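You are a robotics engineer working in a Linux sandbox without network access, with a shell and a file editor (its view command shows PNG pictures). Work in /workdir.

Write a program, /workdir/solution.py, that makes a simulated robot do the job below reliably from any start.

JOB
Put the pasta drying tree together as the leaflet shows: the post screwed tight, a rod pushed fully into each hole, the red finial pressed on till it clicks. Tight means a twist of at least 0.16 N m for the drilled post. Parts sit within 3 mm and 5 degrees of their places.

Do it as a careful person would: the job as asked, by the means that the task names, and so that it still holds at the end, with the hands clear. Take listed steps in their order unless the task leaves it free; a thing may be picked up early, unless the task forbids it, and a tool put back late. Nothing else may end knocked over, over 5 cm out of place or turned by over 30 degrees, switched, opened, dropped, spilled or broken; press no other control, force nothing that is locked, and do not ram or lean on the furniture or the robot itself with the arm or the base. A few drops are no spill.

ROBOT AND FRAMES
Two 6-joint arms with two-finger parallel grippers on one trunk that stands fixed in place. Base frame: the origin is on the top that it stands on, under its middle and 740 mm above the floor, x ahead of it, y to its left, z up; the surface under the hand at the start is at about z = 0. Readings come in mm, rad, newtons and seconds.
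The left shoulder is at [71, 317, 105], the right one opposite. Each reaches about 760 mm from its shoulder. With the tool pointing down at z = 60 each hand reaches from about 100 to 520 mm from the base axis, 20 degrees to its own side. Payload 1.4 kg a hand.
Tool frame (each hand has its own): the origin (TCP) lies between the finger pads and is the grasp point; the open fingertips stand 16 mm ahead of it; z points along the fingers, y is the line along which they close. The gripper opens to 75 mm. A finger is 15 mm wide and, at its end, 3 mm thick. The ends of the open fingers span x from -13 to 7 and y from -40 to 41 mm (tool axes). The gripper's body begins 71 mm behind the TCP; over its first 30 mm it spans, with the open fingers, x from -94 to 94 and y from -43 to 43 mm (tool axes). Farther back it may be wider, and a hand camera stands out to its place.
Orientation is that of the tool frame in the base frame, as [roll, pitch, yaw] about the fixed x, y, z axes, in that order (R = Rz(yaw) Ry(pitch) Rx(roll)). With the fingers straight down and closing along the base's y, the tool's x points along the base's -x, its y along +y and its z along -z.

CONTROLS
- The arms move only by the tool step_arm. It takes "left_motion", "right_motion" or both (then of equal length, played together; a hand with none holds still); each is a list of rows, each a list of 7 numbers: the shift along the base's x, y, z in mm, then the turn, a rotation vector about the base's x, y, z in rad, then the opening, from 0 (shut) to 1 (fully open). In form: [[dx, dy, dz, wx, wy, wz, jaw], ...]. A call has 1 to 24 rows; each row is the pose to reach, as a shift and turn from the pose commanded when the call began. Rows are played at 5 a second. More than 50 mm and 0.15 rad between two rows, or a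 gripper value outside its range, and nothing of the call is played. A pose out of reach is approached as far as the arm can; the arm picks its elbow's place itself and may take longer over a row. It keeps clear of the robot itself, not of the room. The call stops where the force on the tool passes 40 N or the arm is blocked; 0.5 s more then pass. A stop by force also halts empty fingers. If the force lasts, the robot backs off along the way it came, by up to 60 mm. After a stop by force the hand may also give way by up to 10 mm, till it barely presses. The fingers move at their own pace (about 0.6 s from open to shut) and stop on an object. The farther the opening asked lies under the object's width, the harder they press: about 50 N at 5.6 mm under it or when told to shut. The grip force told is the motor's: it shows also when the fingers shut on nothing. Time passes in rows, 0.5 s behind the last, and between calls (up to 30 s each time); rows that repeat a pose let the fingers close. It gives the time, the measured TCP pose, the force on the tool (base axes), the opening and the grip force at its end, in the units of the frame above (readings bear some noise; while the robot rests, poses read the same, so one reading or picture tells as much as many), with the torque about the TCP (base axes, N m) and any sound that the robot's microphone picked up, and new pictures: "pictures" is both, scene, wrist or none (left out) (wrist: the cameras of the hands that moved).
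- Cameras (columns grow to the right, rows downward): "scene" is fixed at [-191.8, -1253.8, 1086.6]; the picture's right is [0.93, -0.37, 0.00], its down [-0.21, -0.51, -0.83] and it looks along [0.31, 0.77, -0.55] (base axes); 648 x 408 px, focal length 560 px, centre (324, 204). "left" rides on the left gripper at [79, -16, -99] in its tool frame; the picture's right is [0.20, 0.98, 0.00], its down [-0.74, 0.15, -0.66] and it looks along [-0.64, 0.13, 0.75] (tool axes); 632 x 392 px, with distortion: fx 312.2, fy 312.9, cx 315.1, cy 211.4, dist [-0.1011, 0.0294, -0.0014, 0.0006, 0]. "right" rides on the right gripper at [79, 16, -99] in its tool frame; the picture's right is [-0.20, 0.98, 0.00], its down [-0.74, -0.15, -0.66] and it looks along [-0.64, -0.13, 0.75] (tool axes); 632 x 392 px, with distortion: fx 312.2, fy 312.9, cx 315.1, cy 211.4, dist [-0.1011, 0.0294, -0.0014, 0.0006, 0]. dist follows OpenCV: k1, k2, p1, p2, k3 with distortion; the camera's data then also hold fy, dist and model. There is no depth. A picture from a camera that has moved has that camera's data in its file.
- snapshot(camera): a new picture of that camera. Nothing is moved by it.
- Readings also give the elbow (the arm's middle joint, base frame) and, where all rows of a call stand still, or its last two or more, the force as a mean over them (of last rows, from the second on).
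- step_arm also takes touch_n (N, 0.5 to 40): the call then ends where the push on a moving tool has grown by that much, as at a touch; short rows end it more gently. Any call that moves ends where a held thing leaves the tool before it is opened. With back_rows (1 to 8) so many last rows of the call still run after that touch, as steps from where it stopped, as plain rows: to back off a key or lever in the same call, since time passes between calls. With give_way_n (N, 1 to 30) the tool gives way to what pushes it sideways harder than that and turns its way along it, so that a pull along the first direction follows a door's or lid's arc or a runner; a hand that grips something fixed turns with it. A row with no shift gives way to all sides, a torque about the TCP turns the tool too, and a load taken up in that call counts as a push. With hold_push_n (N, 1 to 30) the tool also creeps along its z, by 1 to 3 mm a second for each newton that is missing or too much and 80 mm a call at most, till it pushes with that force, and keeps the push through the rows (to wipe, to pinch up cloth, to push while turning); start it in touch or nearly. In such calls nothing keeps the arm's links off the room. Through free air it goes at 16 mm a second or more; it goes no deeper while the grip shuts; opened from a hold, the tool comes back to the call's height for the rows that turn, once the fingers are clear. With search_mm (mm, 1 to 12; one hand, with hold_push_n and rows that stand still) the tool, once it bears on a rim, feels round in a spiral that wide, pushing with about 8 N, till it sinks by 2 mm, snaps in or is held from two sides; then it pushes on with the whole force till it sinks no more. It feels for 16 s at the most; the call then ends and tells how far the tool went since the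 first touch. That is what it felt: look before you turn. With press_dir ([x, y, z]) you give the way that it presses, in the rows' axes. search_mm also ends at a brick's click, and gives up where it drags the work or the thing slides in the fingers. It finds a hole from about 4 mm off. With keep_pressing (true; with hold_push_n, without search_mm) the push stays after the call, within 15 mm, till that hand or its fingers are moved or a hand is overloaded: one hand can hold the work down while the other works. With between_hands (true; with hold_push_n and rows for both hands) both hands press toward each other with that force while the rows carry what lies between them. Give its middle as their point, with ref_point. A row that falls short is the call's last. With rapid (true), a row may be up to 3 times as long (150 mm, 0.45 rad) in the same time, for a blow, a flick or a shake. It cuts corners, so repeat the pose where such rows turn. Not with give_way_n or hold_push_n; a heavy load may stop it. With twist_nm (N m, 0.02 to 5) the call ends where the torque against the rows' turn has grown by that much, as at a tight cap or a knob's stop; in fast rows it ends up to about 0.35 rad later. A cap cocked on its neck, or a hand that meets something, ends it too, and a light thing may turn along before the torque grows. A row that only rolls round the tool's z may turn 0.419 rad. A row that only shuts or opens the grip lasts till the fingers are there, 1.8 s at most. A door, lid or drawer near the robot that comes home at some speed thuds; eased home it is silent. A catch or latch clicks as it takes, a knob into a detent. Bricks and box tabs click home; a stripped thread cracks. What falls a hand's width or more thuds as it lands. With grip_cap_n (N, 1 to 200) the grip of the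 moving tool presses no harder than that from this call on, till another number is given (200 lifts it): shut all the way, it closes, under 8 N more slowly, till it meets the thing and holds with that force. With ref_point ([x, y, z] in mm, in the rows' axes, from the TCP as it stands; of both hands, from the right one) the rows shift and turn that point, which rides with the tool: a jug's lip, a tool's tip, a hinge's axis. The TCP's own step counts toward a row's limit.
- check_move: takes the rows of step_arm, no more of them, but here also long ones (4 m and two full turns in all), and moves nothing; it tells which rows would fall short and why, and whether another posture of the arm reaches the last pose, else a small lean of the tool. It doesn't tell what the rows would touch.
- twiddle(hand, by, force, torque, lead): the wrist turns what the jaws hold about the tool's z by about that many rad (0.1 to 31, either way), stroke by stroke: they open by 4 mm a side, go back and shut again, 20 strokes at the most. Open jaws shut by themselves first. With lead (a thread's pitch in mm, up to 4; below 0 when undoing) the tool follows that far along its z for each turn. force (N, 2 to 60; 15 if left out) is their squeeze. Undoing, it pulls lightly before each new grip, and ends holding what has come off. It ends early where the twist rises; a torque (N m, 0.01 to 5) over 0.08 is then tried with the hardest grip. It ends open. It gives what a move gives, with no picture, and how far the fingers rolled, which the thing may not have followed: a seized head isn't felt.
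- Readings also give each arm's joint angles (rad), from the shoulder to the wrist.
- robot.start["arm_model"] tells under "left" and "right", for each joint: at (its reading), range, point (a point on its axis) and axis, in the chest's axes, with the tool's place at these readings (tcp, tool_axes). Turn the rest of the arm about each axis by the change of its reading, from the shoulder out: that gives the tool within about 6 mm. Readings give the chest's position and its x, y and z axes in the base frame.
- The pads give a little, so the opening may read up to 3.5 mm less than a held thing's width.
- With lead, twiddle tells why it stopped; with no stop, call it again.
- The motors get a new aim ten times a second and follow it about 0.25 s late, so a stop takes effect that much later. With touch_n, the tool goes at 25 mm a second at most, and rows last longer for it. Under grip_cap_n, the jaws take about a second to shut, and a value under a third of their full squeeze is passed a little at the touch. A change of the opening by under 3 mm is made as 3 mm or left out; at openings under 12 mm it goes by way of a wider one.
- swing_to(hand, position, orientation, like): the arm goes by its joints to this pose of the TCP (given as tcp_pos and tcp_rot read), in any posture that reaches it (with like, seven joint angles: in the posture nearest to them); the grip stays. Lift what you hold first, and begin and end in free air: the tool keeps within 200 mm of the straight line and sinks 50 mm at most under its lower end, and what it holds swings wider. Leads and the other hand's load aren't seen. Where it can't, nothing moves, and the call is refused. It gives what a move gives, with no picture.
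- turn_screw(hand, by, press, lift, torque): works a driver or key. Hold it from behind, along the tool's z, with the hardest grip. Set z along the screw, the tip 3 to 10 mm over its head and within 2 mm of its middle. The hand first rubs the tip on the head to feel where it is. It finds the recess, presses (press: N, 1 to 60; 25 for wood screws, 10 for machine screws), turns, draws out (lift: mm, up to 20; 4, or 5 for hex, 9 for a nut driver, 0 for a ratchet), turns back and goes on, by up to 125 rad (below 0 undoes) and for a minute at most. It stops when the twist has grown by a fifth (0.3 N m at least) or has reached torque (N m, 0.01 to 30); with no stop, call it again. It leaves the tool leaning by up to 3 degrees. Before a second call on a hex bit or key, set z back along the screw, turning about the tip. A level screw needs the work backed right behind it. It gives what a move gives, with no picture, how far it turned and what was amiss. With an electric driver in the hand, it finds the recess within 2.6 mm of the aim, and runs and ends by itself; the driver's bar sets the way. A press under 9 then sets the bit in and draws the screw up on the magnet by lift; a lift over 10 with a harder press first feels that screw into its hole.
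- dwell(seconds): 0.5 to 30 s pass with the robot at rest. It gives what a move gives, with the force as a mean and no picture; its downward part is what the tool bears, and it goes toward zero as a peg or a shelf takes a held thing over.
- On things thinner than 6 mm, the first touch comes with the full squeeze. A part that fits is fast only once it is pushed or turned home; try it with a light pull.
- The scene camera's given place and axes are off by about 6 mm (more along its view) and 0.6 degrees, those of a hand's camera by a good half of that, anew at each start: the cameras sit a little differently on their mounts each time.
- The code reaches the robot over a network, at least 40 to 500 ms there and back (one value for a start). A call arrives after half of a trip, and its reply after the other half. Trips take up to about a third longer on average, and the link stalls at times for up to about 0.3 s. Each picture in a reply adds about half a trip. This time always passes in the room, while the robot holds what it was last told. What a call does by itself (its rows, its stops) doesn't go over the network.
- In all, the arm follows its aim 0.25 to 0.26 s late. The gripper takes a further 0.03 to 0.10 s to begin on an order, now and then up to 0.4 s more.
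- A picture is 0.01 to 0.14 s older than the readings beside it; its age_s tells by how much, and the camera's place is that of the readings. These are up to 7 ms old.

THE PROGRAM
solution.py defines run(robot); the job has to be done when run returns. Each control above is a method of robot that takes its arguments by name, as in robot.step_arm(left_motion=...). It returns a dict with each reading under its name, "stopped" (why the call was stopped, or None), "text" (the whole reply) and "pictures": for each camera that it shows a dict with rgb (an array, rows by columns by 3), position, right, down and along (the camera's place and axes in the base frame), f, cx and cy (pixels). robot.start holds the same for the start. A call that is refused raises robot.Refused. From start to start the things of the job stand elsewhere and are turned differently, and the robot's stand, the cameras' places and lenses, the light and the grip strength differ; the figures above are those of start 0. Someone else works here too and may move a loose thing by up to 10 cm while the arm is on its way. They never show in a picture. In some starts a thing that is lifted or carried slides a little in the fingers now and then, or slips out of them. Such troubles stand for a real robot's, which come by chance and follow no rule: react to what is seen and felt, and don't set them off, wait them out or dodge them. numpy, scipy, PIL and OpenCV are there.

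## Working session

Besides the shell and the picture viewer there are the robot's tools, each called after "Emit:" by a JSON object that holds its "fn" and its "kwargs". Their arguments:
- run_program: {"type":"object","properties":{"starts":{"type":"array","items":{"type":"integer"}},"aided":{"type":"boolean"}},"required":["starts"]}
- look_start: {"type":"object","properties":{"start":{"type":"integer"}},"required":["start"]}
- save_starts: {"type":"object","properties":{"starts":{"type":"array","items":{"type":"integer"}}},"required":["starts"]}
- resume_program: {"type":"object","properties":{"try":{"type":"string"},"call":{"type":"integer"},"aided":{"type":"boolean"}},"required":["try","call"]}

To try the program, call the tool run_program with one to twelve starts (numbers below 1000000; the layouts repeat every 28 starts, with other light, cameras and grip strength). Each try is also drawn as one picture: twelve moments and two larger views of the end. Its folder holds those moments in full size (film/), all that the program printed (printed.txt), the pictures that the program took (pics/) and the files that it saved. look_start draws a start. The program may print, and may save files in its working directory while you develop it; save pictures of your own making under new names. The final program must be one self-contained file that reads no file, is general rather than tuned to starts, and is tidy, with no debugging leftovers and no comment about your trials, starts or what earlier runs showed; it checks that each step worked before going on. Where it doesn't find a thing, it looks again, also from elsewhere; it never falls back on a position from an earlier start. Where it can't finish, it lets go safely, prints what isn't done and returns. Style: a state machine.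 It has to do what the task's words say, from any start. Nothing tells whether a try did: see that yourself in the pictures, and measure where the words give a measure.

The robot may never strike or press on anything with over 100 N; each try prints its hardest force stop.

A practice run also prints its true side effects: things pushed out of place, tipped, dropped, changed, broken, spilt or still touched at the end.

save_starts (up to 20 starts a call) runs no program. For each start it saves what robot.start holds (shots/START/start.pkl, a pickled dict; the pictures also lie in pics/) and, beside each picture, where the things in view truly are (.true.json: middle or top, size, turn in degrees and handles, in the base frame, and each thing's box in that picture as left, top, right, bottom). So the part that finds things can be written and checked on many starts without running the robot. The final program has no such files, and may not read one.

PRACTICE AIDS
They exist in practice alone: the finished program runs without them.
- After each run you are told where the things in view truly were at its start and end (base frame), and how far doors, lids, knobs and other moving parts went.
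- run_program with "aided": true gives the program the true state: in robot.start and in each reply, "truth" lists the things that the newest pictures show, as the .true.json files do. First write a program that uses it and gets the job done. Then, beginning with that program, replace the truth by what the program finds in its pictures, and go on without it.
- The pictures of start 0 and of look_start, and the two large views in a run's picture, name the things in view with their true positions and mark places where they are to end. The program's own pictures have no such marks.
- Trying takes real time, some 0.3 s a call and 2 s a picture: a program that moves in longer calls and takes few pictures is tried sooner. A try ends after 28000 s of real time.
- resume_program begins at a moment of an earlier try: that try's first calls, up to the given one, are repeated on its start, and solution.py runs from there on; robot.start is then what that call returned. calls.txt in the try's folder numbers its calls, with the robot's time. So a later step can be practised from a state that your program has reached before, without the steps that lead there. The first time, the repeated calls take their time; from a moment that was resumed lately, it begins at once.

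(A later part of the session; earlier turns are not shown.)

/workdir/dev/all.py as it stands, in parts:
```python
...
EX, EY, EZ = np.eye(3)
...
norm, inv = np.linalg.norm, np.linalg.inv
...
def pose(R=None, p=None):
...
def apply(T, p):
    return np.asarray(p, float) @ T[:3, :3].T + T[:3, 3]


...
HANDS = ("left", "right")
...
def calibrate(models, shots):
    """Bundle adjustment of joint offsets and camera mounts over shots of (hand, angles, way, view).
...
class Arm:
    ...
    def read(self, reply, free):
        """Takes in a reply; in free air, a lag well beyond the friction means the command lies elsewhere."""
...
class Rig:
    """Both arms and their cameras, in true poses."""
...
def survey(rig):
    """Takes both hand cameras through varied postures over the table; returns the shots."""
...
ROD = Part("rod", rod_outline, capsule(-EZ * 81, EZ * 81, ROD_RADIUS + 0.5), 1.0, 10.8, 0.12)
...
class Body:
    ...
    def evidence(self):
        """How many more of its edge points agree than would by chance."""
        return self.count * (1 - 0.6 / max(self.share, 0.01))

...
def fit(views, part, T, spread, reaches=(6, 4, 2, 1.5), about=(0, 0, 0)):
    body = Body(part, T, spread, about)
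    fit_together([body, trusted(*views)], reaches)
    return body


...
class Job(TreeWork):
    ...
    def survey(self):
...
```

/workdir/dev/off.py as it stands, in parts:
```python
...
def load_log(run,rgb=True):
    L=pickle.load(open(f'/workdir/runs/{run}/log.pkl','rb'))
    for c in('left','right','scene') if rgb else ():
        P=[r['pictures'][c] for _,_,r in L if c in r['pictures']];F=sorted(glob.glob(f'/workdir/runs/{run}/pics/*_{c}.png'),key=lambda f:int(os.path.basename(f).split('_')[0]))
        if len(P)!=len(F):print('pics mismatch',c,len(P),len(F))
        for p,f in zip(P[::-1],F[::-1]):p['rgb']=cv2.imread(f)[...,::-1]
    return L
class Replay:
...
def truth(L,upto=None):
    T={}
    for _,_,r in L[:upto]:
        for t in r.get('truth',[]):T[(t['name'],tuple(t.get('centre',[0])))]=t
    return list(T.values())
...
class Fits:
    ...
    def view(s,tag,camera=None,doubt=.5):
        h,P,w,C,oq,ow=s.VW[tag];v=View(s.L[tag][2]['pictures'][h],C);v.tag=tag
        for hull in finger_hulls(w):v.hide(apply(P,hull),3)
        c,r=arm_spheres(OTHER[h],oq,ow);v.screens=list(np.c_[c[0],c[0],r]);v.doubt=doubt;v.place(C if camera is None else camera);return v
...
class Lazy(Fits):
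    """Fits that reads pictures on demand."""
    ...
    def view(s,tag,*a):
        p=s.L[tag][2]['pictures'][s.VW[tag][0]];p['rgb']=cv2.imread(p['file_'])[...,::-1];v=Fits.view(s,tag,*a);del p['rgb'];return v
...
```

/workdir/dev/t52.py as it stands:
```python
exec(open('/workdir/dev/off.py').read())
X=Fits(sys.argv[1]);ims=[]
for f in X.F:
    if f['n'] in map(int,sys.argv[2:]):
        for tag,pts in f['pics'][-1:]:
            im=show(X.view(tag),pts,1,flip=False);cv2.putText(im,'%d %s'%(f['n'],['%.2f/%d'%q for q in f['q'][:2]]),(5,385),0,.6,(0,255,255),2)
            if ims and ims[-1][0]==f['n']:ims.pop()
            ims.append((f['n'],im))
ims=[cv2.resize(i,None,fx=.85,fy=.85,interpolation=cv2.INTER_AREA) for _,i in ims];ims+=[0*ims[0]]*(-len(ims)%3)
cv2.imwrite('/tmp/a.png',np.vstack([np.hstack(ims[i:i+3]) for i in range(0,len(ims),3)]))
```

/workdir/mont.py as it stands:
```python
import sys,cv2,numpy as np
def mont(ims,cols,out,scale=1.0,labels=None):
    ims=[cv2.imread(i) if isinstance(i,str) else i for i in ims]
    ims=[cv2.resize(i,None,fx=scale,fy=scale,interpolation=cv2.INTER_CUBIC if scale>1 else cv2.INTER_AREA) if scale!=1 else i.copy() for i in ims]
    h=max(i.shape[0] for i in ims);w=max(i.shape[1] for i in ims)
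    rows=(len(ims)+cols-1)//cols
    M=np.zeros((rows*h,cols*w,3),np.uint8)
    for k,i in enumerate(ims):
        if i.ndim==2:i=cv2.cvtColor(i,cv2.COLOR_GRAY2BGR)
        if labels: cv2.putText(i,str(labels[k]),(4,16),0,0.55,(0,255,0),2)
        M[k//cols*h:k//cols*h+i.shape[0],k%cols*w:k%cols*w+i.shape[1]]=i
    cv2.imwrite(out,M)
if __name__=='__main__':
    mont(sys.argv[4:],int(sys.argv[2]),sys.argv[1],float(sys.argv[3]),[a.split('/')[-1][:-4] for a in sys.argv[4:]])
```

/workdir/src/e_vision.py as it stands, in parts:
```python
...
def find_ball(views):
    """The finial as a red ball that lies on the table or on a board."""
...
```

View /tmp/a.png

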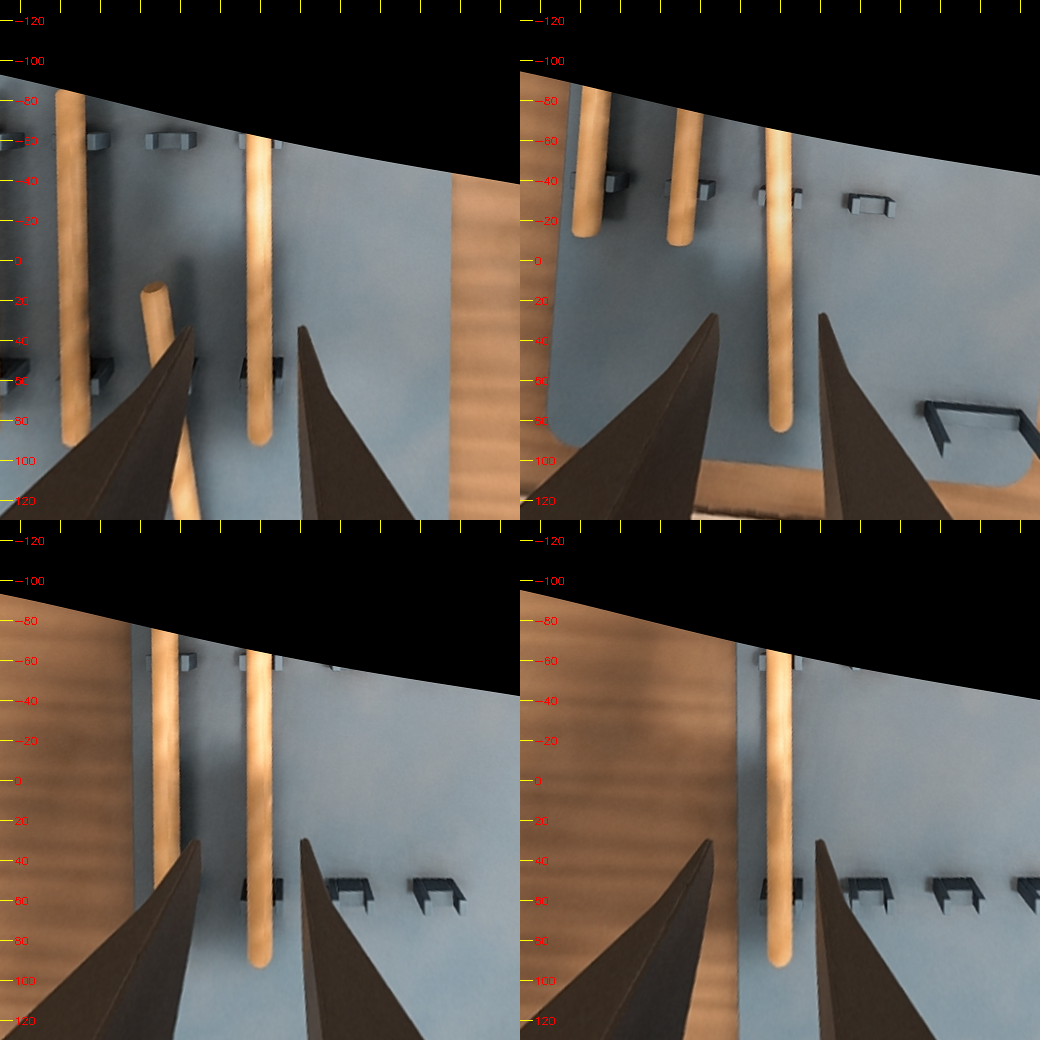

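```bash
cd /workdir && grep -n "^def \|^class " src/e_vision.py; sed -n '/^def end_offsets/,/^def /p;/^def vote/,$p' src/e_vision.py | head -260
```

```text
15:def hole_mouth(k):
19:def hole_axis(k):
23:def hole_frame(k):
28:def seated_rod(k, proud=0.0):
32:def rod_ends(T):
38:def ring(count):
43:def side_outline(eye, radius, z0, z1, count):
49:def rim_outline(eye, radius, z, up, count):
56:def bevel_outline(eye, radius, z, bevel, count):
64:def moved_outline(T, outline):
68:def rod_outline(eye):
72:def foot_outline(eye):
78:def hole_outline(eye, k):
88:def post_outline(eye, holes):
93:class Part:
110:def drilled(holes):
115:def ball_outline(eye):
122:def beside_ball(eye, points):
127:def finial_outline(eye):
149:def tint(colour):
154:def common_shift(score, steps, normal, span):
166:def edge_offsets(view, outline, reach, bright, screens):
205:def end_offsets(view, T, reach, screens):
230:def rod_swing(view, tool, tip):
240:class Body:
272:def relative_motion(bodies, part, base, points):
276:def edge_equations(bodies, reach, end_reach):
297:def fit_together(bodies, reaches):
325:def fit_widely(bodies, reaches, shifts):
340:def trusted(*views):
344:def loose(view):
351:def fit(views, part, T, spread, reaches=(6, 4, 2, 1.5), about=(0, 0, 0)):
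359:def ramp(x, a, b):
363:def stained(colour):
369:def red(colour):
374:def vote(views, points, measure, least=1.0):
385:def table_grid(step, z, middle=(420, 0), half=(400, 860)):
390:def disc(radius):
396:def peaks(score, size, floor, most):
401:def find_foot(views, near=None):
414:def foot_grain(view, T, screens):
424:def grain_turn(before, after):
434:def hole_contrast(views, T, turns, holes=range(HOLES)):
450:def bar(length, width, a):
457:def find_lying_post(views):
477:def paleness(colour):
482:def gapes(view, hole):
490:def rod_streaks(view):
511:def rod_contrast(views, points, way):
523:def nearest_views(views, points, most):
529:def rod_from_streak(view, ends, views):
551:def same_rod(A, B):
555:def find_rods(views, most=40):
573:def find_ball(views):
599:def with_collar(views, centre):
621:def upright(views):
def end_offsets(view, T, reach, screens):
    """Follows a rod towards its upper end, up to the first clear edge across it. Returns what edge_offsets does."""
    eye, axis = apply(inv(T), view.eye) - EZ * ROD_LENGTH / 2, T[:3, 2]
    out = np.array([level(heading(eye) + a) for a in np.linspace(-0.7, 0.7, 9)])
    arcs = apply(T, (ROD_RADIUS - 0.3) * np.array([out, -out[::-1] if eye[2] > 0 else out]) + (ROD_LENGTH / 2 - 0.3) * EZ)
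    arcs = arcs[:, view.sees(view.project(arcs[1])) & ~hidden(view.eye, arcs[1] - 3 * axis, screens)]
    points, uv = arcs[1], view.project(arcs)
    if len(points) < 5 or norm(unit(eye)[:2]) < 0.25:
        return points[:0], uv[0, :0], np.zeros(0), np.zeros(0)
    normal = unit(view.project(arcs + axis) - uv)
    span = max(3.0, reach * view.f[0] / max((points[0] - view.eye) @ view.camera[:3, 2], 30))
    steps = np.arange(-np.ceil(span) - 8, span + 4, 0.5)
    lines = uv[:, :, None] + steps[:, None] * normal[:, :, None]
    shown = ndimage.minimum_filter1d(view.sees(lines), 9, 2)
    slope = ndimage.gaussian_filter(np.sqrt(view.sample(lines) + 5), (0, 0.7, 1.8, 0), order=(0, 0, 1, 0), mode="nearest")
    near, far = (np.sqrt(norm(slope, axis=-1)) * shown).sum(1) / np.maximum(shown.sum(1), 5)
    clear = np.minimum([near, far], 0.8 * CLEAR_EDGE + 0.2 * np.array([near, far]))
    score = [0.3, 0.7] @ clear - 0.9 * np.r_[np.full(7, np.inf), np.maximum.accumulate(clear[0])[:-7]] - 0.06 * (steps / span) ** 2
    score[(far < ndimage.maximum_filter1d(far, 9)) | (abs(steps) > span)] = -1
    best = score[1:-1].argmax() + 1
    a, b, c = far[best - 1:best + 2]
    offset = steps[best] + 0.5 * np.clip((c - a) / max(2 * (2 * b - a - c), 1e-6), -1, 1)
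    return points, normal[1], np.full(len(points), offset), np.full(len(points), np.clip(score[best] / 0.1, 0, 2))


def rod_swing(view, tool, tip):
def vote(views, points, measure, least=1.0):
    """The mean of a measure of colour over the views that see each point."""
    total, count = np.zeros(points.shape[:-1]), np.zeros(points.shape[:-1])
    for view in views:
        uv = view.project(points)
        seen = view.sees(uv)
        total += seen * measure(view.sample(uv))
        count += seen
    return total / np.maximum(count, least)


def table_grid(step, z, middle=(420, 0), half=(400, 860)):
    x, y = np.meshgrid(*(m + np.arange(-h, h + 0.1, step) for m, h in zip(middle, half)), indexing="ij")
    return np.stack([x, y, np.full(x.shape, float(z))], -1)


def disc(radius):
    a = np.arange(-int(radius), int(radius) + 1)
    mask = (np.hypot(a, a[:, None]) <= radius).astype(float)
    return mask / mask.sum()


def peaks(score, size, floor, most):
    found = np.argwhere((score == ndimage.maximum_filter(score, size)) & (score > floor))
    return [tuple(i) for i in sorted(found, key=lambda i: -score[tuple(i)])[:most]]


def find_foot(views, near=None):
    """The foot, anywhere on the table or within a hand's breadth or two of a place."""
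    grid = table_grid(5, FOOT_HEIGHT)
    wood = vote(views, grid, stained, min(2, len(views)))
    score = 2 * cv2.filter2D(wood, -1, disc(17)) - 1.3 * cv2.filter2D(wood, -1, disc(24))
    if near is not None:
        score *= norm(grid - near, axis=-1) < 160
    places = [grid[i] for i in peaks(score, 21, 0.25, 4)] + ([] if near is None else [near])
    fits = [fit(views, FOOT, pose(p=place), [20, 20, 6, 0.015, 0.015, 0], (16, 10, 5, 3, 2)) for place in places]
    return max((f for f in fits if f.plain(0.45, 26) and vote(views, apply(f.T, 55 * ring(16)), stained).mean() > 0.3),
               key=lambda f: f.count * f.share, default=None)


def foot_grain(view, T, screens):
    """The fine pattern of the foot's top face, by radius and degree; 0 where it is hidden."""
    points = T[:3, 3] + np.multiply.outer(np.arange(30, 76), ring(360))
    uv = view.project(points)
    seen = view.sees(uv) & ~hidden(view.eye, points, view.screens + screens) & (stained(view.sample(uv)) > 0.1)
    light = np.log(view.sample(uv).sum(-1) + 30)
    fine, coarse = (ndimage.gaussian_filter(light, size, mode=("nearest", "wrap")) for size in (1, 3))
    return np.clip(fine - coarse, -0.03, 0.03) * ndimage.minimum_filter(seen, 13, mode=("nearest", "wrap"))


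def grain_turn(before, after):
    """How far the foot has plainly turned clockwise between two pictures of its grain, and how well they match."""
    turns = np.arange(-20, 150)
    pairs = ((before, np.roll(after, turn, 1)) for turn in turns)
    alike = [(a * b).sum() / np.sqrt((a[b != 0] ** 2).sum() * (b[a != 0] ** 2).sum() + 0.01) for a, b in pairs]
    #: max(alike) < 0.6 and say('  grain', turns[np.argmax(alike)], max(alike), alike[20], (before != 0).mean())
    plain = max(alike) > max(0.35, 0.2 + max(a for a, turn in zip(alike, turns) if abs(turn) < 9))
    return plain * turns[np.argmax(alike)] * DEG, max(alike)


def hole_contrast(views, T, turns, holes=range(HOLES)):
    """For each turn of the post about its axis, how well dark spots lie where its holes would be."""
    around = np.add.outer(turns, np.array(holes) * HOLE_STEP)[..., None] + np.array([0, 0.15, -0.15, 0, 0, 0, 0])
    z = (FIRST_HOLE + np.array(holes) * HOLE_RISE)[:, None] + np.array([0, 0, 0, 3, -3, 12, -12])
    out = np.stack([np.cos(around), np.sin(around), 0 * around], -1)
    points = apply(T, POST_RADIUS * out + z[..., None] * EZ)
    total = np.zeros(len(turns))
    for view in views:
        uv = view.project(points)
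        light = np.log(view.sample(uv)[..., 0] + 8)
        facing = ramp((unit(view.eye - points[:, :, 0]) * (out[:, :, 0] @ T[:3, :3].T)).sum(-1), 0.3, 0.6)
        dark = np.clip(light[..., 5:].min(-1) - light[..., :5].mean(-1), 0, 0.8) - 0.15
        total += (dark * facing * view.sees(uv).all(-1) * ~hidden(view.eye, points[:, :, 0], view.screens)).sum(1)
    return total


def bar(length, width, a):
    r = np.arange(-34, 35)
    along, across = r[:, None] * np.cos(a) + r * np.sin(a), r * np.cos(a) - r[:, None] * np.sin(a)
    mask = ramp(abs(along), length / 2 + 0.5, length / 2 - 0.5) * ramp(abs(across), width / 2 + 0.5, width / 2 - 0.5)
    return mask / mask.sum()


def find_lying_post(views):
    grid, turns = table_grid(5, 30), np.arange(0, 180, 4) * DEG
    wood = vote(views, grid, stained, min(2, len(views)))
    score = np.array([cv2.filter2D(wood, -1, 1.6 * (bar(55, 8, a) - bar(61, 20, a))) for a in turns])
    middle, fits = EZ * POST_LENGTH / 2, []
    for i in peaks(score.max(0), 21, 0.2, 4):
        T = pose(frame_along(level(turns[score[(slice(None), *i)].argmax()])), grid[i]) @ pose(p=-middle)
        spread = [15, 15, 20, 0.08, 0.08, 0.2]
        rough = fit(views, POST_SIDES, T, spread, (14, 8, 4), about=middle)
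        if rough.share > 0.3:
            ways = [rough.T @ turned(pose(p=EZ * slide), rot(EX * flip), middle)
                    for flip in (0, np.pi) for slide in range(-24, 25, 4)]
            rolls = np.arange(-180, 180, 3) * DEG
            contrast = np.array([hole_contrast(views, way, rolls) for way in ways])
            way, roll = np.unravel_index(contrast.argmax(), contrast.shape)
            if contrast.max() > 0.6:
                fits.append(fit(views, BARE_POST, ways[way] @ pose(rot(EZ * rolls[roll])), spread, (4, 3, 2), about=middle))
    return max((f for f in fits if f.share > 0.4 and f.count > 30), key=lambda f: f.count * f.share, default=None)


def paleness(colour):
    light = np.log(colour + 15)
    return light[..., 1] + 0.3 * (light[..., 0] - light[..., 2])


def gapes(view, hole):
    """Whether a view shows a hole of the post dark and empty."""
    spots = apply(hole, np.outer([0, 2, -2, 11, -11], EY))
    uv = view.project(spots)
    pale = paleness(view.sample(uv))
    return view.sees(uv).all() and not hidden(view.eye, spots[:1], view.screens)[0] and pale[:3].mean() < pale[3:].min() - 0.45


def rod_streaks(view):
    """Pale streaks of a rod's size in one view, as pairs of ends at a middling height."""
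    step, height = 2.5, 18.0
    reach = min(400.0, 2.2 * (view.eye[2] - height))
    grid = table_grid(step, height, view.eye[:2], (reach, reach))
    uv = view.project(grid)
    seen = view.sees(uv) & (norm(grid[..., :2] - view.eye[:2], axis=-1) < reach)
    flat = np.dstack([cv2.GaussianBlur(paleness(view.sample(uv)), (0, 0), 0.7), seen]).astype(np.float32)
    size, turns, scores = flat.shape[0], np.arange(0, 180, 4), []
    for a in turns:
        M = cv2.getRotationMatrix2D(((size - 1) / 2, (size - 1) / 2), float(-a), 1)
        pale, known = cv2.split(cv2.warpAffine(flat, M, (size, size)))
        flanks = [np.minimum(np.roll(pale, 4 * s, 1), np.roll(pale, 6 * s, 1)) for s in (-1, 1)]
        ridge = np.clip(pale - np.maximum(*flanks), -0.1, 0.3) * known * np.roll(known, 6, 1) * np.roll(known, -6, 1)
        scores.append(cv2.warpAffine(cv2.blur(ridge, (3, 56)), M, (size, size), flags=cv2.WARP_INVERSE_MAP | cv2.INTER_LINEAR))
    scores = np.array(scores)
    best = scores.max(0)
    return [(best[i], grid[i] + np.outer([-60, 60], level(turns[scores[(slice(None), *i)].argmax()] * DEG)))
            for i in peaks(best, 11, 0.07, 14)]


def rod_contrast(views, points, way):
    """How much paler than both its flanks a rod through these points would be, and the views that tell."""
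    total, count = np.zeros(points.shape[:-1]), np.zeros(points.shape[:-1])
    for view in views:
        aside = unit(np.cross(way, view.eye - points))
        uv = view.project(points + np.multiply.outer([-9.5, -2.5, 2.5, 9.5], aside))
        pale, seen = paleness(view.sample(uv)), view.sees(uv).all(0)
        total += seen * np.clip(pale[1:3].mean(0) - np.maximum(pale[0], pale[3]), -0.1, 0.3)
        count += seen
    return total, count


def nearest_views(views, points, most):
    scores = [v.sees(v.project(points)).mean() * unit(v.eye - points.mean(0))[2] ** 2 / norm(v.eye - points.mean(0))
              for v in views]
    return [views[i] for i in np.argsort(scores)[::-1][:most] if scores[i] > 0]


def rod_from_streak(view, ends, views):
    views = nearest_views(views, np.linspace(*ends, 7), 8)
    heights = np.array([(a, b) for a in range(2, 45, 3) for b in range(2, 45, 3) if abs(a - b) < 28], float)
    options = view.eye + (ends - view.eye) * ((heights - view.eye[2]) / (ends[:, 2] - view.eye[2]))[..., None]
    ways = unit(options[:, 1] - options[:, 0])
    total, _ = rod_contrast(views, np.linspace(options[:, 0], options[:, 1], 14), ways)
    best = (total.sum(0) - 0.002 * (abs(heights - 18).sum(1) + abs(heights[:, 0] - heights[:, 1]))).argmax()
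    T = pose(frame_along(ways[best]), options[best].mean(0))
    spread = [8, 8, 15, 0.1, 0.1, 0]
    rough = fit(views, ROD_SIDES, T, spread, (5, 3))
    if rough.share < 0.3:
        return None
    slides = np.arange(-200, 201, 2.5)
    total, count = rod_contrast(views, apply(rough.T, np.outer(slides, EZ)), rough.T[:3, 2])
    gain = ndimage.uniform_filter1d((total - 0.07 * count) / np.maximum(count, 1), 68, mode="constant")
    found = fit(views, ROD, rough.T @ pose(p=EZ * slides[gain.argmax()]), spread, (5, 3, 2))
    axis = np.linspace(*rod_ends(found.T), 20)
    green, blue = (np.median(vote(views, axis, lambda c, i=i: tint(c)[..., i])) for i in (0, 1))
    beech = -0.42 < green < 0.05 and -0.65 < blue < -0.06
    return found if beech and gain.max() > 0.02 and found.share > 0.5 and found.count > 25 and -6 < axis[:, 2].min() < 45 else None


def same_rod(A, B):
    return np.median(norm(apply(inv(A), np.linspace(*rod_ends(B), 9))[:, :2], axis=1)) < 9 and abs(apply(inv(A), B[:3, 3])[2]) < 150


def find_rods(views, most=40):
    streaks = sorted(((score, i, ends) for i, v in enumerate(views) for score, ends in rod_streaks(v)), key=lambda s: -s[0])
    found = []
    for _, i, ends in streaks:
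        line = np.linspace(ends.mean(0), ends.mean(0) + unit(views[i].eye - ends.mean(0)) * 90, 30) - \
            unit(views[i].eye - ends.mean(0)) * 35
        if found and capsule_gaps(line, [capsule(*rod_ends(f.T), 0) for f in found]).min() < 9:
            continue
        rod = rod_from_streak(views[i], ends, views)
        if rod is not None:
            twins = [f for f in found if same_rod(f.T, rod.T)]
            found = [f for f in found if f not in twins] + [max(twins + [rod], key=lambda f: f.count * f.share)]
        most -= 1
        if not most:
            break
    return found


def find_ball(views):
    """The finial as a red ball that lies on the table or on a board."""
    guesses = []
    for view in views:
        mask = cv2.morphologyEx((red(cv2.blur(view.colour, (3, 3))) > 0.5).astype(np.uint8), cv2.MORPH_OPEN, np.ones((3, 3)))
        for blob in cv2.findContours(mask, cv2.RETR_EXTERNAL, cv2.CHAIN_APPROX_NONE)[0]:
            if len(blob) > 20:
                middle = view.on_plane(np.array(cv2.minEnclosingCircle(blob)[0]), 22)
                size = norm(np.cross(view.rays(blob[:, 0]), middle - view.eye), axis=1)
                if 13 < size.max() < 28 and norm(middle[:2]) < 1100:
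                    guesses.append((size.std() + norm(middle - view.eye) / 100, middle))
    fits, tried = [], []
    for _, middle in sorted(guesses, key=lambda g: g[0]):
        if len(tried) < 12 and all(norm(middle - other) > 10 for other in tried):
            tried.append(middle)
            near = nearest_views(views, middle + 18 * ring(6), 8)
            ball = fit(near, BALL, pose(p=middle), [20, 20, 8, 0, 0, 0], (10, 6, 3, 2))
            centre = ball.T[:3, 3]
            rings = [(v, centre + np.multiply.outer([10, 27], ring(16) @ frame_along(v.eye - centre).T)) for v in near]
            counts = sum(v.sees(v.project(p)).sum(1) for v, p in rings) + np.full(2, 1e-6)
            within, beyond = sum(vote([v], p, red).sum(1) for v, p in rings) / counts
            if within - beyond > 0.55 and ball.share > 0.45 and ball.count > 14 and 5 < centre[2] < 60:
                fits.append(ball)
    return max(fits, key=lambda f: f.count * f.share, default=None)


def with_collar(views, centre):
    """The finial round a ball's middle, turned so that its collar and bore lie where the views show them."""
    ways = unit([way for way in itertools.product(range(-7, 8), repeat=3) if max(map(abs, way)) == 7])
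    axes, score = np.array([frame_along(way) for way in ways]), 1.5 * (abs(ways[:, 2]) == 1)
    face, bore = ((radius * ring(16) - COLLAR_END * EZ) @ axes.transpose(0, 2, 1) for radius in (9.5, 4))
    for view in views:
        sight = unit(view.eye - centre)
        out = ring(48) @ frame_along(sight).T
        spokes = view.project(centre + np.multiply.outer([15.5, 18.8, 24], out))
```

```bash
cd /workdir && sed -n 238,358p src/e_vision.py; python3 dev/t52.py 045_start8 1043 1093 1094 1111 1112 1129 1130 1138 1139 1442; grep -n "" runs/045_start8/out.txt | sed -n 325,365p | cut -c1-220
```

```text
class Body:
    """Something whose pose is to be fitted: a part, or a hand with its views.

    spread is how far off T may be, or how far it may have slipped on its carrier: shifts and turns about
    a point, in its own axes. A pinched rod's sides lie where the holding hand's camera expects them.
    After the fit, share and count tell how many of its edge points agree."""

    def __init__(self, part, T, spread, about=(0, 0, 0), views=(), carrier=None, pinched=False):
        self.part, self.T, self.about, self.pinched = part, T, np.asarray(about, float), pinched
        self.spread = np.maximum(np.broadcast_to(spread, 6), 1e-5)
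        self.views = [copy.copy(view) for view in views]
        self.moved_by = [self] + (carrier.moved_by if carrier else [])
        self.share, self.count = 0.0, 0

    def plain(self, share=0.6, count=20):
        return self.share > share and self.count >= count

    def evidence(self):
        """How many more of its edge points agree than would by chance."""
        return self.count * (1 - 0.6 / max(self.share, 0.01))

    def move(self, M):
        self.T = M @ self.T
        for view in self.views:
            view.place(M @ view.camera)

    def motion(self, points):
        """How points that ride on it move with each of its six freedoms: an array (n, 6, 3)."""
        axes = np.broadcast_to(self.T[:3, :3].T, (len(points), 3, 3))
        return np.concatenate([axes, np.cross(axes, (points - apply(self.T, self.about))[:, None])], 1)


def relative_motion(bodies, part, base, points):
    return np.concatenate([((b in part.moved_by) - (b in base.moved_by)) * b.motion(points) for b in bodies], 1)


def edge_equations(bodies, reach, end_reach):
    """For each edge point: offset, weight, scale, noise, body, outline and how the offset follows each freedom."""
    found = []
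    for (i, body), base in itertools.product(enumerate(bodies), bodies):
        for view in base.views if body.part else ():
            screens = view.screens + [c for b in bodies if b.part and b is not body for c in b.part.capsules(b.T)]
            outline = moved_outline(body.T, body.part.outline(apply(inv(body.T), view.eye)))
            pinched = body.pinched and norm(view.eye - apply(body.T, body.about)) < 150
            pieces = [edge_offsets(view, outline, min(reach, 1.5) if pinched else reach, body.part.bright * (not pinched), screens)]
            if body.part is ROD and end_reach:
                pieces += [end_offsets(view.unmasked() if pinched else view, T, end_reach, screens) for T in (body.T, body.T @ FLIP)]
            for points, normal, offset, distinct in (piece for piece in pieces if len(piece[0])):
                slope = ((view.project(points[:, None] + 0.05 * np.eye(3)) - view.project(points)[:, None]) *
                         normal[:, None]).sum(-1) / 0.05
                rows = np.einsum("nij,nj->ni", relative_motion(bodies, body, base, points), slope)
                scale = norm(slope, axis=1)
                found.append(np.c_[offset, distinct, scale, np.hypot(0.6, view.doubt * scale),
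                                   np.tile([i, len(found)], (len(rows), 1)), rows])
    return found


def fit_together(bodies, reaches):
    """Moves the bodies until their outlines lie on the edges in the views.

    Blur and shading swell or shrink an outline a little, so each has that freedom too."""
    spread = np.concatenate([b.spread for b in bodies])
    x = np.zeros(len(spread))
    for reach in reaches:
        found = edge_equations(bodies, reach, min(reaches[0], 2.5 * reach) * (reach < reaches[0]))
        if not found:
            break
        table, swell = np.vstack(found), np.zeros(len(found))
        offset, weight, scale, noise, owner, outline = table[:, :6].T
        J = np.c_[table[:, 6:], outline[:, None] == np.arange(len(found))]
        prior, dx = np.diag(np.r_[spread, swell + 0.6] ** -2), np.zeros(J.shape[1])
        for wide in (reach, reach / 2, reach / 4, reach / 8, 0, 0):
            miss = (offset - J @ dx) / np.hypot(noise, wide * scale)
            w = weight / noise ** 2 / (1 + (miss / 1.5) ** 2) ** 2 / 4
            dx = np.linalg.solve(J.T @ (w[:, None] * J) + prior, J.T @ (w * offset) - prior @ np.r_[x, swell])
        x += dx[:len(x)]
        moves = {b: b.T @ shifted(turned(np.eye(4), rot(d[3:]), b.about), d[:3]) @ inv(b.T)
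                 for b, d in zip(bodies, dx[:len(x)].reshape(-1, 6))}
        for i, body in enumerate(bodies):
            agree = ((abs(miss) < 2) & (weight > 0.3))[owner == i]
            body.count, body.share = int(agree.sum()), agree.sum() / max(len(agree), 1)
            for mover in body.moved_by:
                body.move(moves[mover])


def fit_widely(bodies, reaches, shifts):
    """Fits from one shifted start after another till the first body agrees well; the best fit stays."""
    starts, root, results = [body.T for body in bodies], bodies[0].moved_by[-1], []
    for shift in [np.zeros(3), *shifts]:
        for body, T in zip(bodies, starts):
            body.move(shifted(T, shift * (root in body.moved_by)) @ inv(body.T))
        fit_together(bodies, reaches)
        results.append([(body.T, body.share, body.count) for body in bodies])
        if bodies[0].plain(0.88):
            break
    for body, (T, share, count) in zip(bodies, max(results, key=lambda result: sum(s * c for _, s, c in result))):
        body.move(T @ inv(body.T))
        body.share, body.count = share, count


def trusted(*views):
    return Body(None, np.eye(4), 0, views=views)


def loose(view):
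    """A view as a body, free to move as far as two readings of an arm's pose can disagree."""
    body = Body(None, view.camera, [2.5, 2.5, 2.5, 0.01, 0.01, 0.01], views=[view])
    body.views[0].doubt = 0.15
    return body


def fit(views, part, T, spread, reaches=(6, 4, 2, 1.5), about=(0, 0, 0)):
    body = Body(part, T, spread, about)
    fit_together([body, trusted(*views)], reaches)
    return body


# ------------------------------------------------- finding parts on the table

325:> retighten 1253 t3419 r6117
326:   fit 1259 best_turned post 0.64/114 [-2.3  4.3  4.2] foot 0.74/65 [-3.   6.1  4.1]
327:> find_tree 1259 t3435 r6153
328:  TROUBLE 1267 the finial isn't where it was [('fetch_finial', 2556)]
329:> fetch_finial 1267 t3472 r6187
330:> recover 1269 t3479 r6193
331:   fit 1274 best_turned post 0.62/116 [ 2.4 -3.4  1.3] foot 0.96/69 [ 0.5 -0.5  1.3]
332:> find_tree 1274 t3492 r6225
333:   fit 1293 fetch_finial finial 0.64/23 [ 0.2 -0.1 -0.1]
334:   fit 1293 with_collar finial 0.63/26 [ 0.1  0.3 -0.4]
335:  finial [629.4 -88.1  25.7] tilt 1.56 [('nial', [570.0, 189.0, 18.0], -45.0, 0)]
336:  stroke 1300 right [ 11.5 225.   49.1   0.1]
337:   fit 1301 best_turned post 0.66/21 [-1.5 -0.1 -2.3] foot 0.00/0 [-1.5  0.2 -2.3]
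338:   fit 1301 best_turned post 0.66/25 [-2.  -1.1  0.4] foot 0.00/0 [-1.6 -1.2  0.3]
339:  TROUBLE 1301 the finial is out of reach [('fetch_finial', 2573)]
340:> fetch_finial 1301 t3593 r6359
341:> recover 1306 t3607 r6371
342:   fit 1311 best_turned post 0.70/123 [ 2.1 -2.   2. ] foot 0.46/44 [0.3 0.3 1.9]
343:> find_tree 1311 t3619 r6403
344:  TROUBLE 1327 the finial isn't where it was [('fetch_finial', 2556)]
345:> fetch_finial 1327 t3677 r6457
346:> recover 1329 t3684 r6462
347:   fit 1334 best_turned post 0.63/116 [ 2.7 -2.5  0.1] foot 0.80/69 [0.4 0.2 0.1]
348:> find_tree 1334 t3697 r6496
349:  TROUBLE 1346 the right arm can't reach [('fetch_finial', 2553), ('look_at', 1638), ('go', 1610)]
350:> fetch_finial 1346 t3748 r6545
351:> recover 1348 t3757 r6551
352:> find_tree 1354 t3777 r6590
353:  TROUBLE 1370 the finial isn't where it was [('fetch_finial', 2556)]
354:> fetch_finial 1370 t3834 r6650
355:> recover 1372 t3841 r6655
356:> find_tree 1377 t3855 r6689
357:  TROUBLE 1386 the right arm can't reach [('fetch_finial', 2553), ('look_at', 1638), ('go', 1610)]
358:> fetch_finial 1386 t3901 r6736
359:> recover 1388 t3910 r6745
360:   fit 1393 best_turned post 0.62/114 [ 4.4 -2.2 -1.1] foot 0.73/49 [ 3.5 -1.9 -1. ]
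361:   fit 1393 best_turned post 0.67/124 [ 4.1 -2.3 -0.6] foot 0.88/61 [ 2.3 -1.8 -0.5]
362:> find_tree 1393 t3923 r6779
363:  finial [565.9 183.4   9.7] tilt 0.38 [('nial', [570.0, 189.0, 18.0], -45.0, 0)]
364:> fetch_finial 1445 t4098 r6962
365:> pass_finial 1455 t4123 r7010
```

View /tmp/a.png

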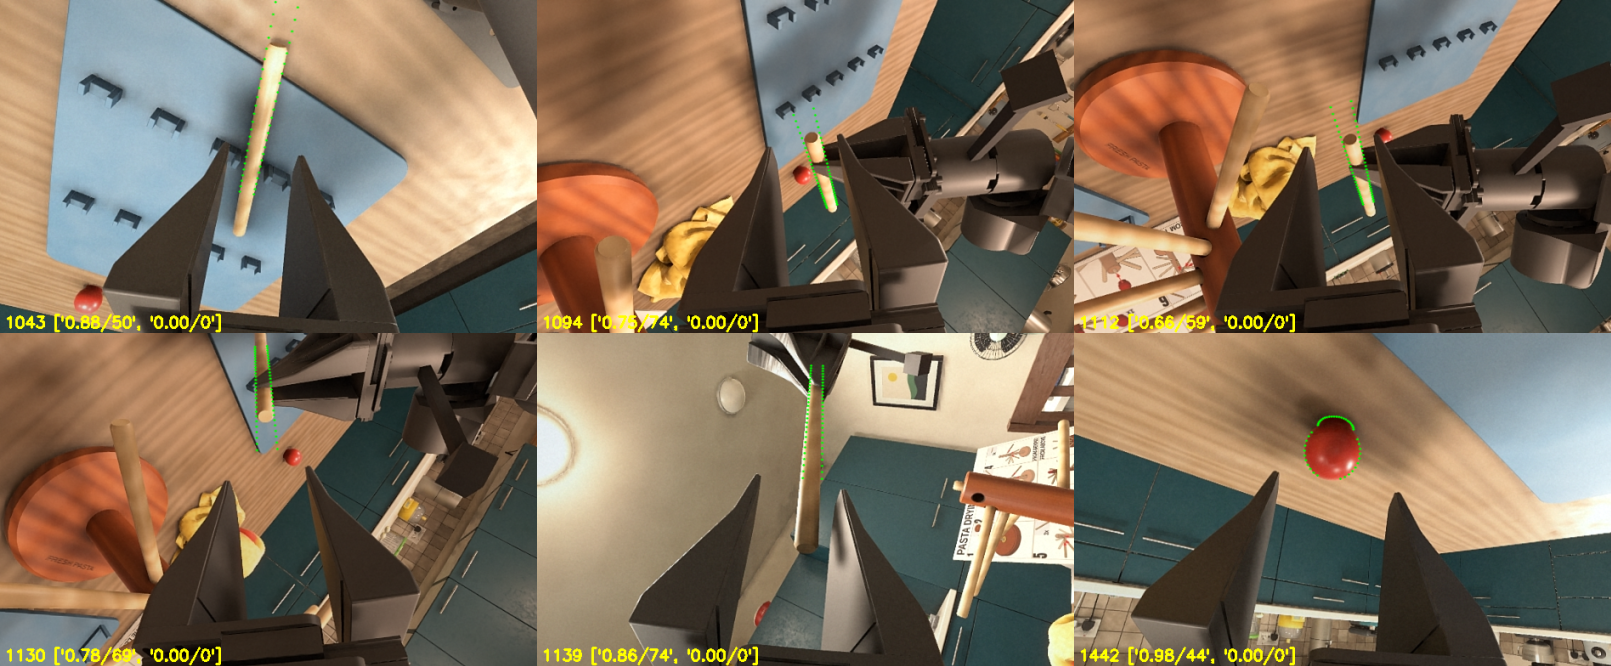

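```bash
cd /workdir && cat > dev/t82.py <<'E'
exec(open('/workdir/dev/off.py').read())
def rod_along(view, T):
    slides = (0, -20, 20, -40, 40, -60, 60)
    fits = [fit([view], ROD, T @ pose(p=EZ * s), [1, 1, 10, 0.01, 0.01, 0], (8, 4, 2)) for s in slides]
    ev=[f.evidence()-abs(s)/20-3*(s!=0) for f,s in zip(fits,slides)]
    return fits[int(np.argmax(ev))].T,ev
for run in sys.argv[1:]:
    X=Lazy(run)
    for f in X.F:
        if f['who']=='pick' and f['pre'][0][0]=='rod':
            v=X.view(f['n']);T=f['T'][0];out=[]
            for e in (0,-50,-25,25,50):
                B,ev=rod_along(v,T@pose(p=EZ*e));out.append(apply(inv(T),B[:3,3])[2])
                if e==0:ev0=ev
            print(run,f['n'],np.array(out),np.array(ev0))
E
ls runs | tail -12; for r in 045_start8 045_start14 044_start50; do python3 dev/t82.py $r > /tmp/$r.txt & done; wait; cat /tmp/045_start8.txt /tmp/045_start14.txt /tmp/044_start50.txt
```

```text
040_start50
041_start32
041_start39
041_start50
042_start50
043_start50
044_start12
044_start44
044_start50
045_start12
045_start14
045_start8
045_start8 237 [-0.1 -0.3 -0.2  0.   0.1] [23.2 16.4  6.6  3.6  3.6  8.8 -7.4]
045_start8 297 [-0.1 -0.3 -0.2 19.9  0.1] [23.6  7.8 16.  12.6 -0.4 -0.2 -1.4]
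045_start8 350 [ -0.   -0.3 -19.6   0.1  21.7] [ 23.2  16.8   7.    3.6   1.6   8.8 -12.4]
045_start8 405 [-0.  -0.3 -0.2  0.1  0.2] [ 23.2   7.8   7.    4.4  -5.4   9.6 -13.4]
045_start8 462 [-0.  13.9 -0.1  0.1 13.9] [23.6 10.6 17.6  3.6  3.2 -3.4 10. ]
045_start8 525 [-0.  -0.2 -0.1  0.1  0.2] [23.6 18.  12.6 13.8 -5.4  9.  -3.4]
045_start8 587 [ 0.  -0.2 -0.1 26.8  0.2] [23.6 17.2 12.4 13.4  3.6  0.6 -7.4]
045_start8 689 [ -0.   -0.3 -20.5   0.1   0.2] [ 23.6  16.8   7.   12.2   3.6   0.6 -12.4]
045_start8 704 [  0.  -21.2 -21.5   0.2   0.3] [ 23.6  21.6  18.   -3.4  13.8 -10.4   9.2]
045_start8 776 [ -0.1  -0.3 -19.3   0.1   0.2] [ 23.6  16.8  10.6   4.    3.6   8.4 -11.4]
045_start8 825 [ -0.1  -0.3 -20.4   0.1   0.2] [ 23.6  16.8   8.6  11.8   5.6   8.8 -11.4]
045_start8 897 [  0.   -0.2 -19.9   0.1   0.2] [ 22.8  16.4  15.6  12.6   1.6   9.2 -13.4]
045_start8 984 [ -0.1  -0.3 -19.3  32.3   0.1] [ 22.8  16.4   6.6  11.4   5.6  -0.2 -13.4]
045_start8 1043 [ 50.4  -0.1 -19.6  50.5  50.5] [15.8  9.   5.2  6.  24.6  1.6 23.6]
045_start8 1199 [  0.1  -0.4 -15.3   0.3   0.5] [24.  18.   1.6 13.4  6.6  9.2 -2.4]
045_start14 239 [-0.1 -0.3 -0.2  0.1  0.2] [23.2  7.8  7.  12.2  3.6  9.6 -3.4]
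045_start14 291 [-0.  -0.2 -0.1  0.1  0.2] [ 22.8  17.2   6.6  13.    1.6   9.2 -12.4]
045_start14 342 [ -0.1  -0.3 -20.6   0.    0.2] [23.2 16.4  8.2 11.4  4.6  0.2 -5.4]
045_start14 393 [ -0.1  -0.3 -21.4  18.7   0.1] [ 23.2  16.4  16.6   3.6   4.6  10.  -13.4]
045_start14 445 [-0.  -0.2 -0.1  0.1  0.2] [ 23.2   7.4   7.   11.8   2.6  -0.6 -12.4]
045_start14 496 [ -0.  -23.6  -0.1   0.   53.6] [23.2  8.6  7.4  3.6 13.  -3.4  0.2]
045_start14 548 [ 0.  -0.2 -0.1 25.8  0.3] [ 23.2  16.   16.8   3.6  12.6 -12.4   8.8]
045_start14 605 [  0.1 -33.1 -24.1  22.4  46. ] [23.2  7.  16.4  3.6 11.2 -5.4 -0.8]
045_start14 620 [ 0.1 -0.1  0.   0.3  0.4] [ 22.8  16.4   6.2  11.4   5.6   8.8 -14.4]
045_start14 693 [-60.7 -63.6 -38.6 -37.9  53.3] [ -7.4 -16.2 -13.8  -4.6 -32.4  -3.4 -16.4]
045_start14 709 [ -31.4 -109.1  -31.4    0.3    0.4] [-11.8 -11.4 -20.4 -17.8 -23.4 -14.4 -36.4]
045_start14 727 [-0.2 -0.4 -0.3 25.8  0. ] [23.6 12.6 16.   8.6  4.4  0.6  8.8]
044_start50 253 [ -9.5 -43.3 -33.4  -9.8   0.1] [  3.6  -8.  -15.4  -1.2 -22.4 -14.2 -18.4]
044_start50 307 [-0.1 -0.3 -0.2  0.   0.1] [ 23.6   6.6   2.8  12.2   3.6  10.  -12.4]
044_start50 359 [ -0.1  -0.3 -20.7   0.    0.2] [ 23.6  16.8  10.6   4.4  -5.4   9.2 -10.4]
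044_start50 447 [-0.  -0.3 -0.2  0.1  0.2] [23.6  7.8  1.6 13.4 -5.4  9.6 -5.4]
044_start50 501 [-0.1 -0.3 -0.2  0.   0.1] [23.6  7.8 12.4 12.2  5.6  9.6 -3.4]
044_start50 567 [-0.1 -0.3 -0.2  0.   0.1] [23.6 18.  -0.4 13.8  4.6  9.6  1.6]
044_start50 636 [ -0.1  -0.3 -26.6   0.1   0.2] [23.6 16.4  9.6 13.4  7.6 10.   7.6]
044_start50 708 [ -0.1  -0.3 -29.7  22.1   0.2] [23.2 16.4 17.6  4.  -2.4  8.  -2.4]
044_start50 779 [ 0.1 -0.1  0.  16.6 -0.1] [ 23.2   7.   16.8  -3.4  13.  -12.4   8. ]
```

```bash
cd /workdir && cat > dev/t83.py <<'E'
exec(open('/workdir/dev/off.py').read())
np.set_printoptions(precision=2)
src=open('src/e_vision.py').read();s=src[src.index('def find_ball'):src.index('def with_collar')].replace("            if within - beyond","            print('   ',middle.round(),centre.round(),'in/out %.2f %.2f'%(within,beyond),'%.2f/%d'%(ball.share,ball.count),len(near))\n            if within - beyond")
exec(s)
for run in sys.argv[1:]:
    L=load_log(run,False)
    P={c:sorted(glob.glob(f'/workdir/runs/{run}/pics/*_{c}.png'),key=lambda f:int(os.path.basename(f).split('_')[0])) for c in HANDS}
    for c in HANDS:
        Q=[r['pictures'][c] for _,_,r in L if c in r['pictures']]
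        for p,f in list(zip(Q[::-1],P[c][::-1]))[-24:]:p['rgb']=cv2.imread(f)[...,::-1]
    rig=Rig(Replay(L));shots=survey(rig);views=[s[3] for s in shots]
    n,D=calibrate({h:a.model for h,a in rig.arms.items()},shots)
    pickle.dump((shots,D,{h:a.model for h,a in rig.arms.items()}),open(f'/tmp/sv_{run}.pkl','wb'))
    print(run,[t['centre'] for t in truth(L,60) if 'finial' in t['name']]);b=find_ball(views);print('  ->',b and b.T[:3,3])
E
for r in 045_start8 045_start14 045_start12; do python3 dev/t83.py $r > /tmp/$r.txt 2>&1 & done; wait; cat /tmp/045_start8.txt /tmp/045_start14.txt /tmp/045_start12.txt;  grep -h "fetch_finial finial\|^ *finial \[" runs/04*/out.txt runs/03[389]*/out.txt | cut -c1-120
```

```text
045_start8 [[570.0, 189.0, 18.0]]
    [555. 188.  22.] [565. 184.   9.] in/out 0.54 0.00 0.88/243 8
    [ 679. -451.   22.] [ 685. -450.   17.] in/out 0.11 0.06 0.37/106 8
    [ 767. -387.   22.] [ 770. -386.   20.] in/out 0.13 0.02 0.38/102 8
    [ 730. -443.   22.] [ 739. -444.   16.] in/out 0.27 0.00 0.44/112 8
    [525. 174.  22.] [529. 165.  10.] in/out 0.01 0.19 0.44/116 8
    [563. 165.  22.] [571. 152.  22.] in/out 0.00 0.12 0.52/130 8
    [ 847. -461.   22.] [ 824. -459.   34.] in/out 0.00 0.01 0.32/88 8
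    [ 760. -328.   22.] [ 776. -328.   16.] in/out 0.00 0.00 0.35/91 8
    [534. 198.  22.] [550. 189.  19.] in/out 0.62 0.01 0.61/166 8
    [550. 166.  22.] [543. 159.  34.] in/out 0.05 0.10 0.53/143 8
    [550. 178.  22.] [558. 184.   6.] in/out 0.74 0.00 0.73/209 8
    [ 753. -498.   22.] [ 748. -494.   31.] in/out 0.00 0.02 0.31/86 8
  -> [557.63 184.43   6.13]
045_start14 [[202.0, 682.0, 18.0]]
    [ 556. -112.   22.] [ 548. -119.   27.] in/out 0.11 0.07 0.23/62 8
    [199. 670.  22.] [202. 680.  14.] in/out 0.92 0.00 0.93/91 3
    [ 630. -125.   22.] [ 636. -124.   15.] in/out 0.14 0.07 0.36/91 8
    [664. -96.  22.] [666. -95.  20.] in/out 0.24 0.04 0.37/96 8
    [ 689. -150.   22.] [ 685. -149.   23.] in/out 0.22 0.01 0.44/117 8
    [ 689. -113.   22.] [ 702. -110.   14.] in/out 0.14 0.04 0.38/97 8
    [533. 225.  22.] [526. 221.  31.] in/out 0.00 0.05 0.35/93 8
    [522. 237.  22.] [522. 246.  23.] in/out 0.21 0.03 0.42/113 8
    [517. 221.  22.] [520. 220.  19.] in/out 0.00 0.04 0.34/80 8
    [511. 208.  22.] [524. 214.  20.] in/out 0.02 0.08 0.36/92 8
    [549. 215.  22.] [551. 211.  16.] in/out 0.00 0.04 0.37/104 8
    [ 875. -312.   22.] [ 859. -305.   27.] in/out 0.00 0.00 0.36/104 8
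  -> [201.77 679.87  14.19]
045_start12 [[285.0, 665.0, 26.0]]
    [558. -72.  22.] [562. -67.  15.] in/out 0.28 0.00 0.30/78 8
    [635. -88.  22.] [637. -91.  21.] in/out 0.09 0.08 0.37/98 8
    [ 649. -125.   22.] [ 650. -126.   22.] in/out 0.14 0.04 0.33/81 8
    [667. -58.  22.] [671. -57.  19.] in/out 0.25 0.02 0.42/120 8
    [694. -73.  22.] [707. -70.  14.] in/out 0.00 0.05 0.28/75 8
    [288. 662.  22.] [290. 667.  19.] in/out 0.83 0.00 0.86/155 5
    [ 611. -225.   22.] [ 603. -222.   30.] in/out 0.00 0.01 0.25/68 8
    [534. 245.  22.] [526. 253.  29.] in/out 0.20 0.01 0.41/105 8
    [526. 230.  22.] [521. 230.  28.] in/out 0.12 0.04 0.42/111 8
    [523. 215.  22.] [515. 222.  34.] in/out 0.02 0.08 0.28/70 8
    [ 862. -252.   22.] [ 869. -251.   23.] in/out 0.00 0.00 0.42/120 8
    [561. 220.  22.] [558. 219.  15.] in/out 0.00 0.04 0.47/129 8
  -> [290.09 667.23  19.11]
  finial [412.  385.5  22.3] tilt 0.68 [('nial', [402.0, 395.0, 26.0], -171.0, 0)]
  finial [278.5 362.   15.9] tilt 2.04 [('nial', [284.0, 358.0, 18.0], 82.0, 0)]
  finial [508.  300.5  17.8] tilt 0.44 [('nial', [519.0, 288.0, 26.0], -174.0, 0)]
  finial [277.7 692.1  14. ] tilt 0.73 [('nial', [278.0, 694.0, 18.0], -39.0, 0)]
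   fit 1293 fetch_finial finial 0.64/23 [ 0.2 -0.1 -0.1]
  finial [629.4 -88.1  25.7] tilt 1.56 [('nial', [570.0, 189.0, 18.0], -45.0, 0)]
  finial [565.9 183.4   9.7] tilt 0.38 [('nial', [570.0, 189.0, 18.0], -45.0, 0)]
  finial [290.  666.4  21.3] tilt 0.95 [('nial', [286.0, 664.0, 26.0], -153.0, 0)]
  finial [338.5 702.7  16.6] tilt 64.25 [('nial', [371.0, 691.0, 18.0], -21.0, 64)]
  finial [511.3 187.6  23.8] tilt 0.45 [('nial', [513.0, 195.0, 26.0], 10.0, 0)]
  finial [544.6 207.1  12.5] tilt 0.68 [('nial', [561.0, 188.0, 18.0], -112.0, 0)]
  finial [690.3 411.5  10.3] tilt 102.51 [('nial', [693.0, 400.0, 18.0], 18.0, 101)]
  finial [711.6 404.7  11.3] tilt 63.74 [('nial', [715.0, 393.0, 17.0], 162.0, 68)]
  finial [177.   76.3  16.5] tilt 0.45 []
  finial [430.7 692.5  11.8] tilt 0.71 []
  finial [547.4 139.   16.5] tilt 1.13 []
```

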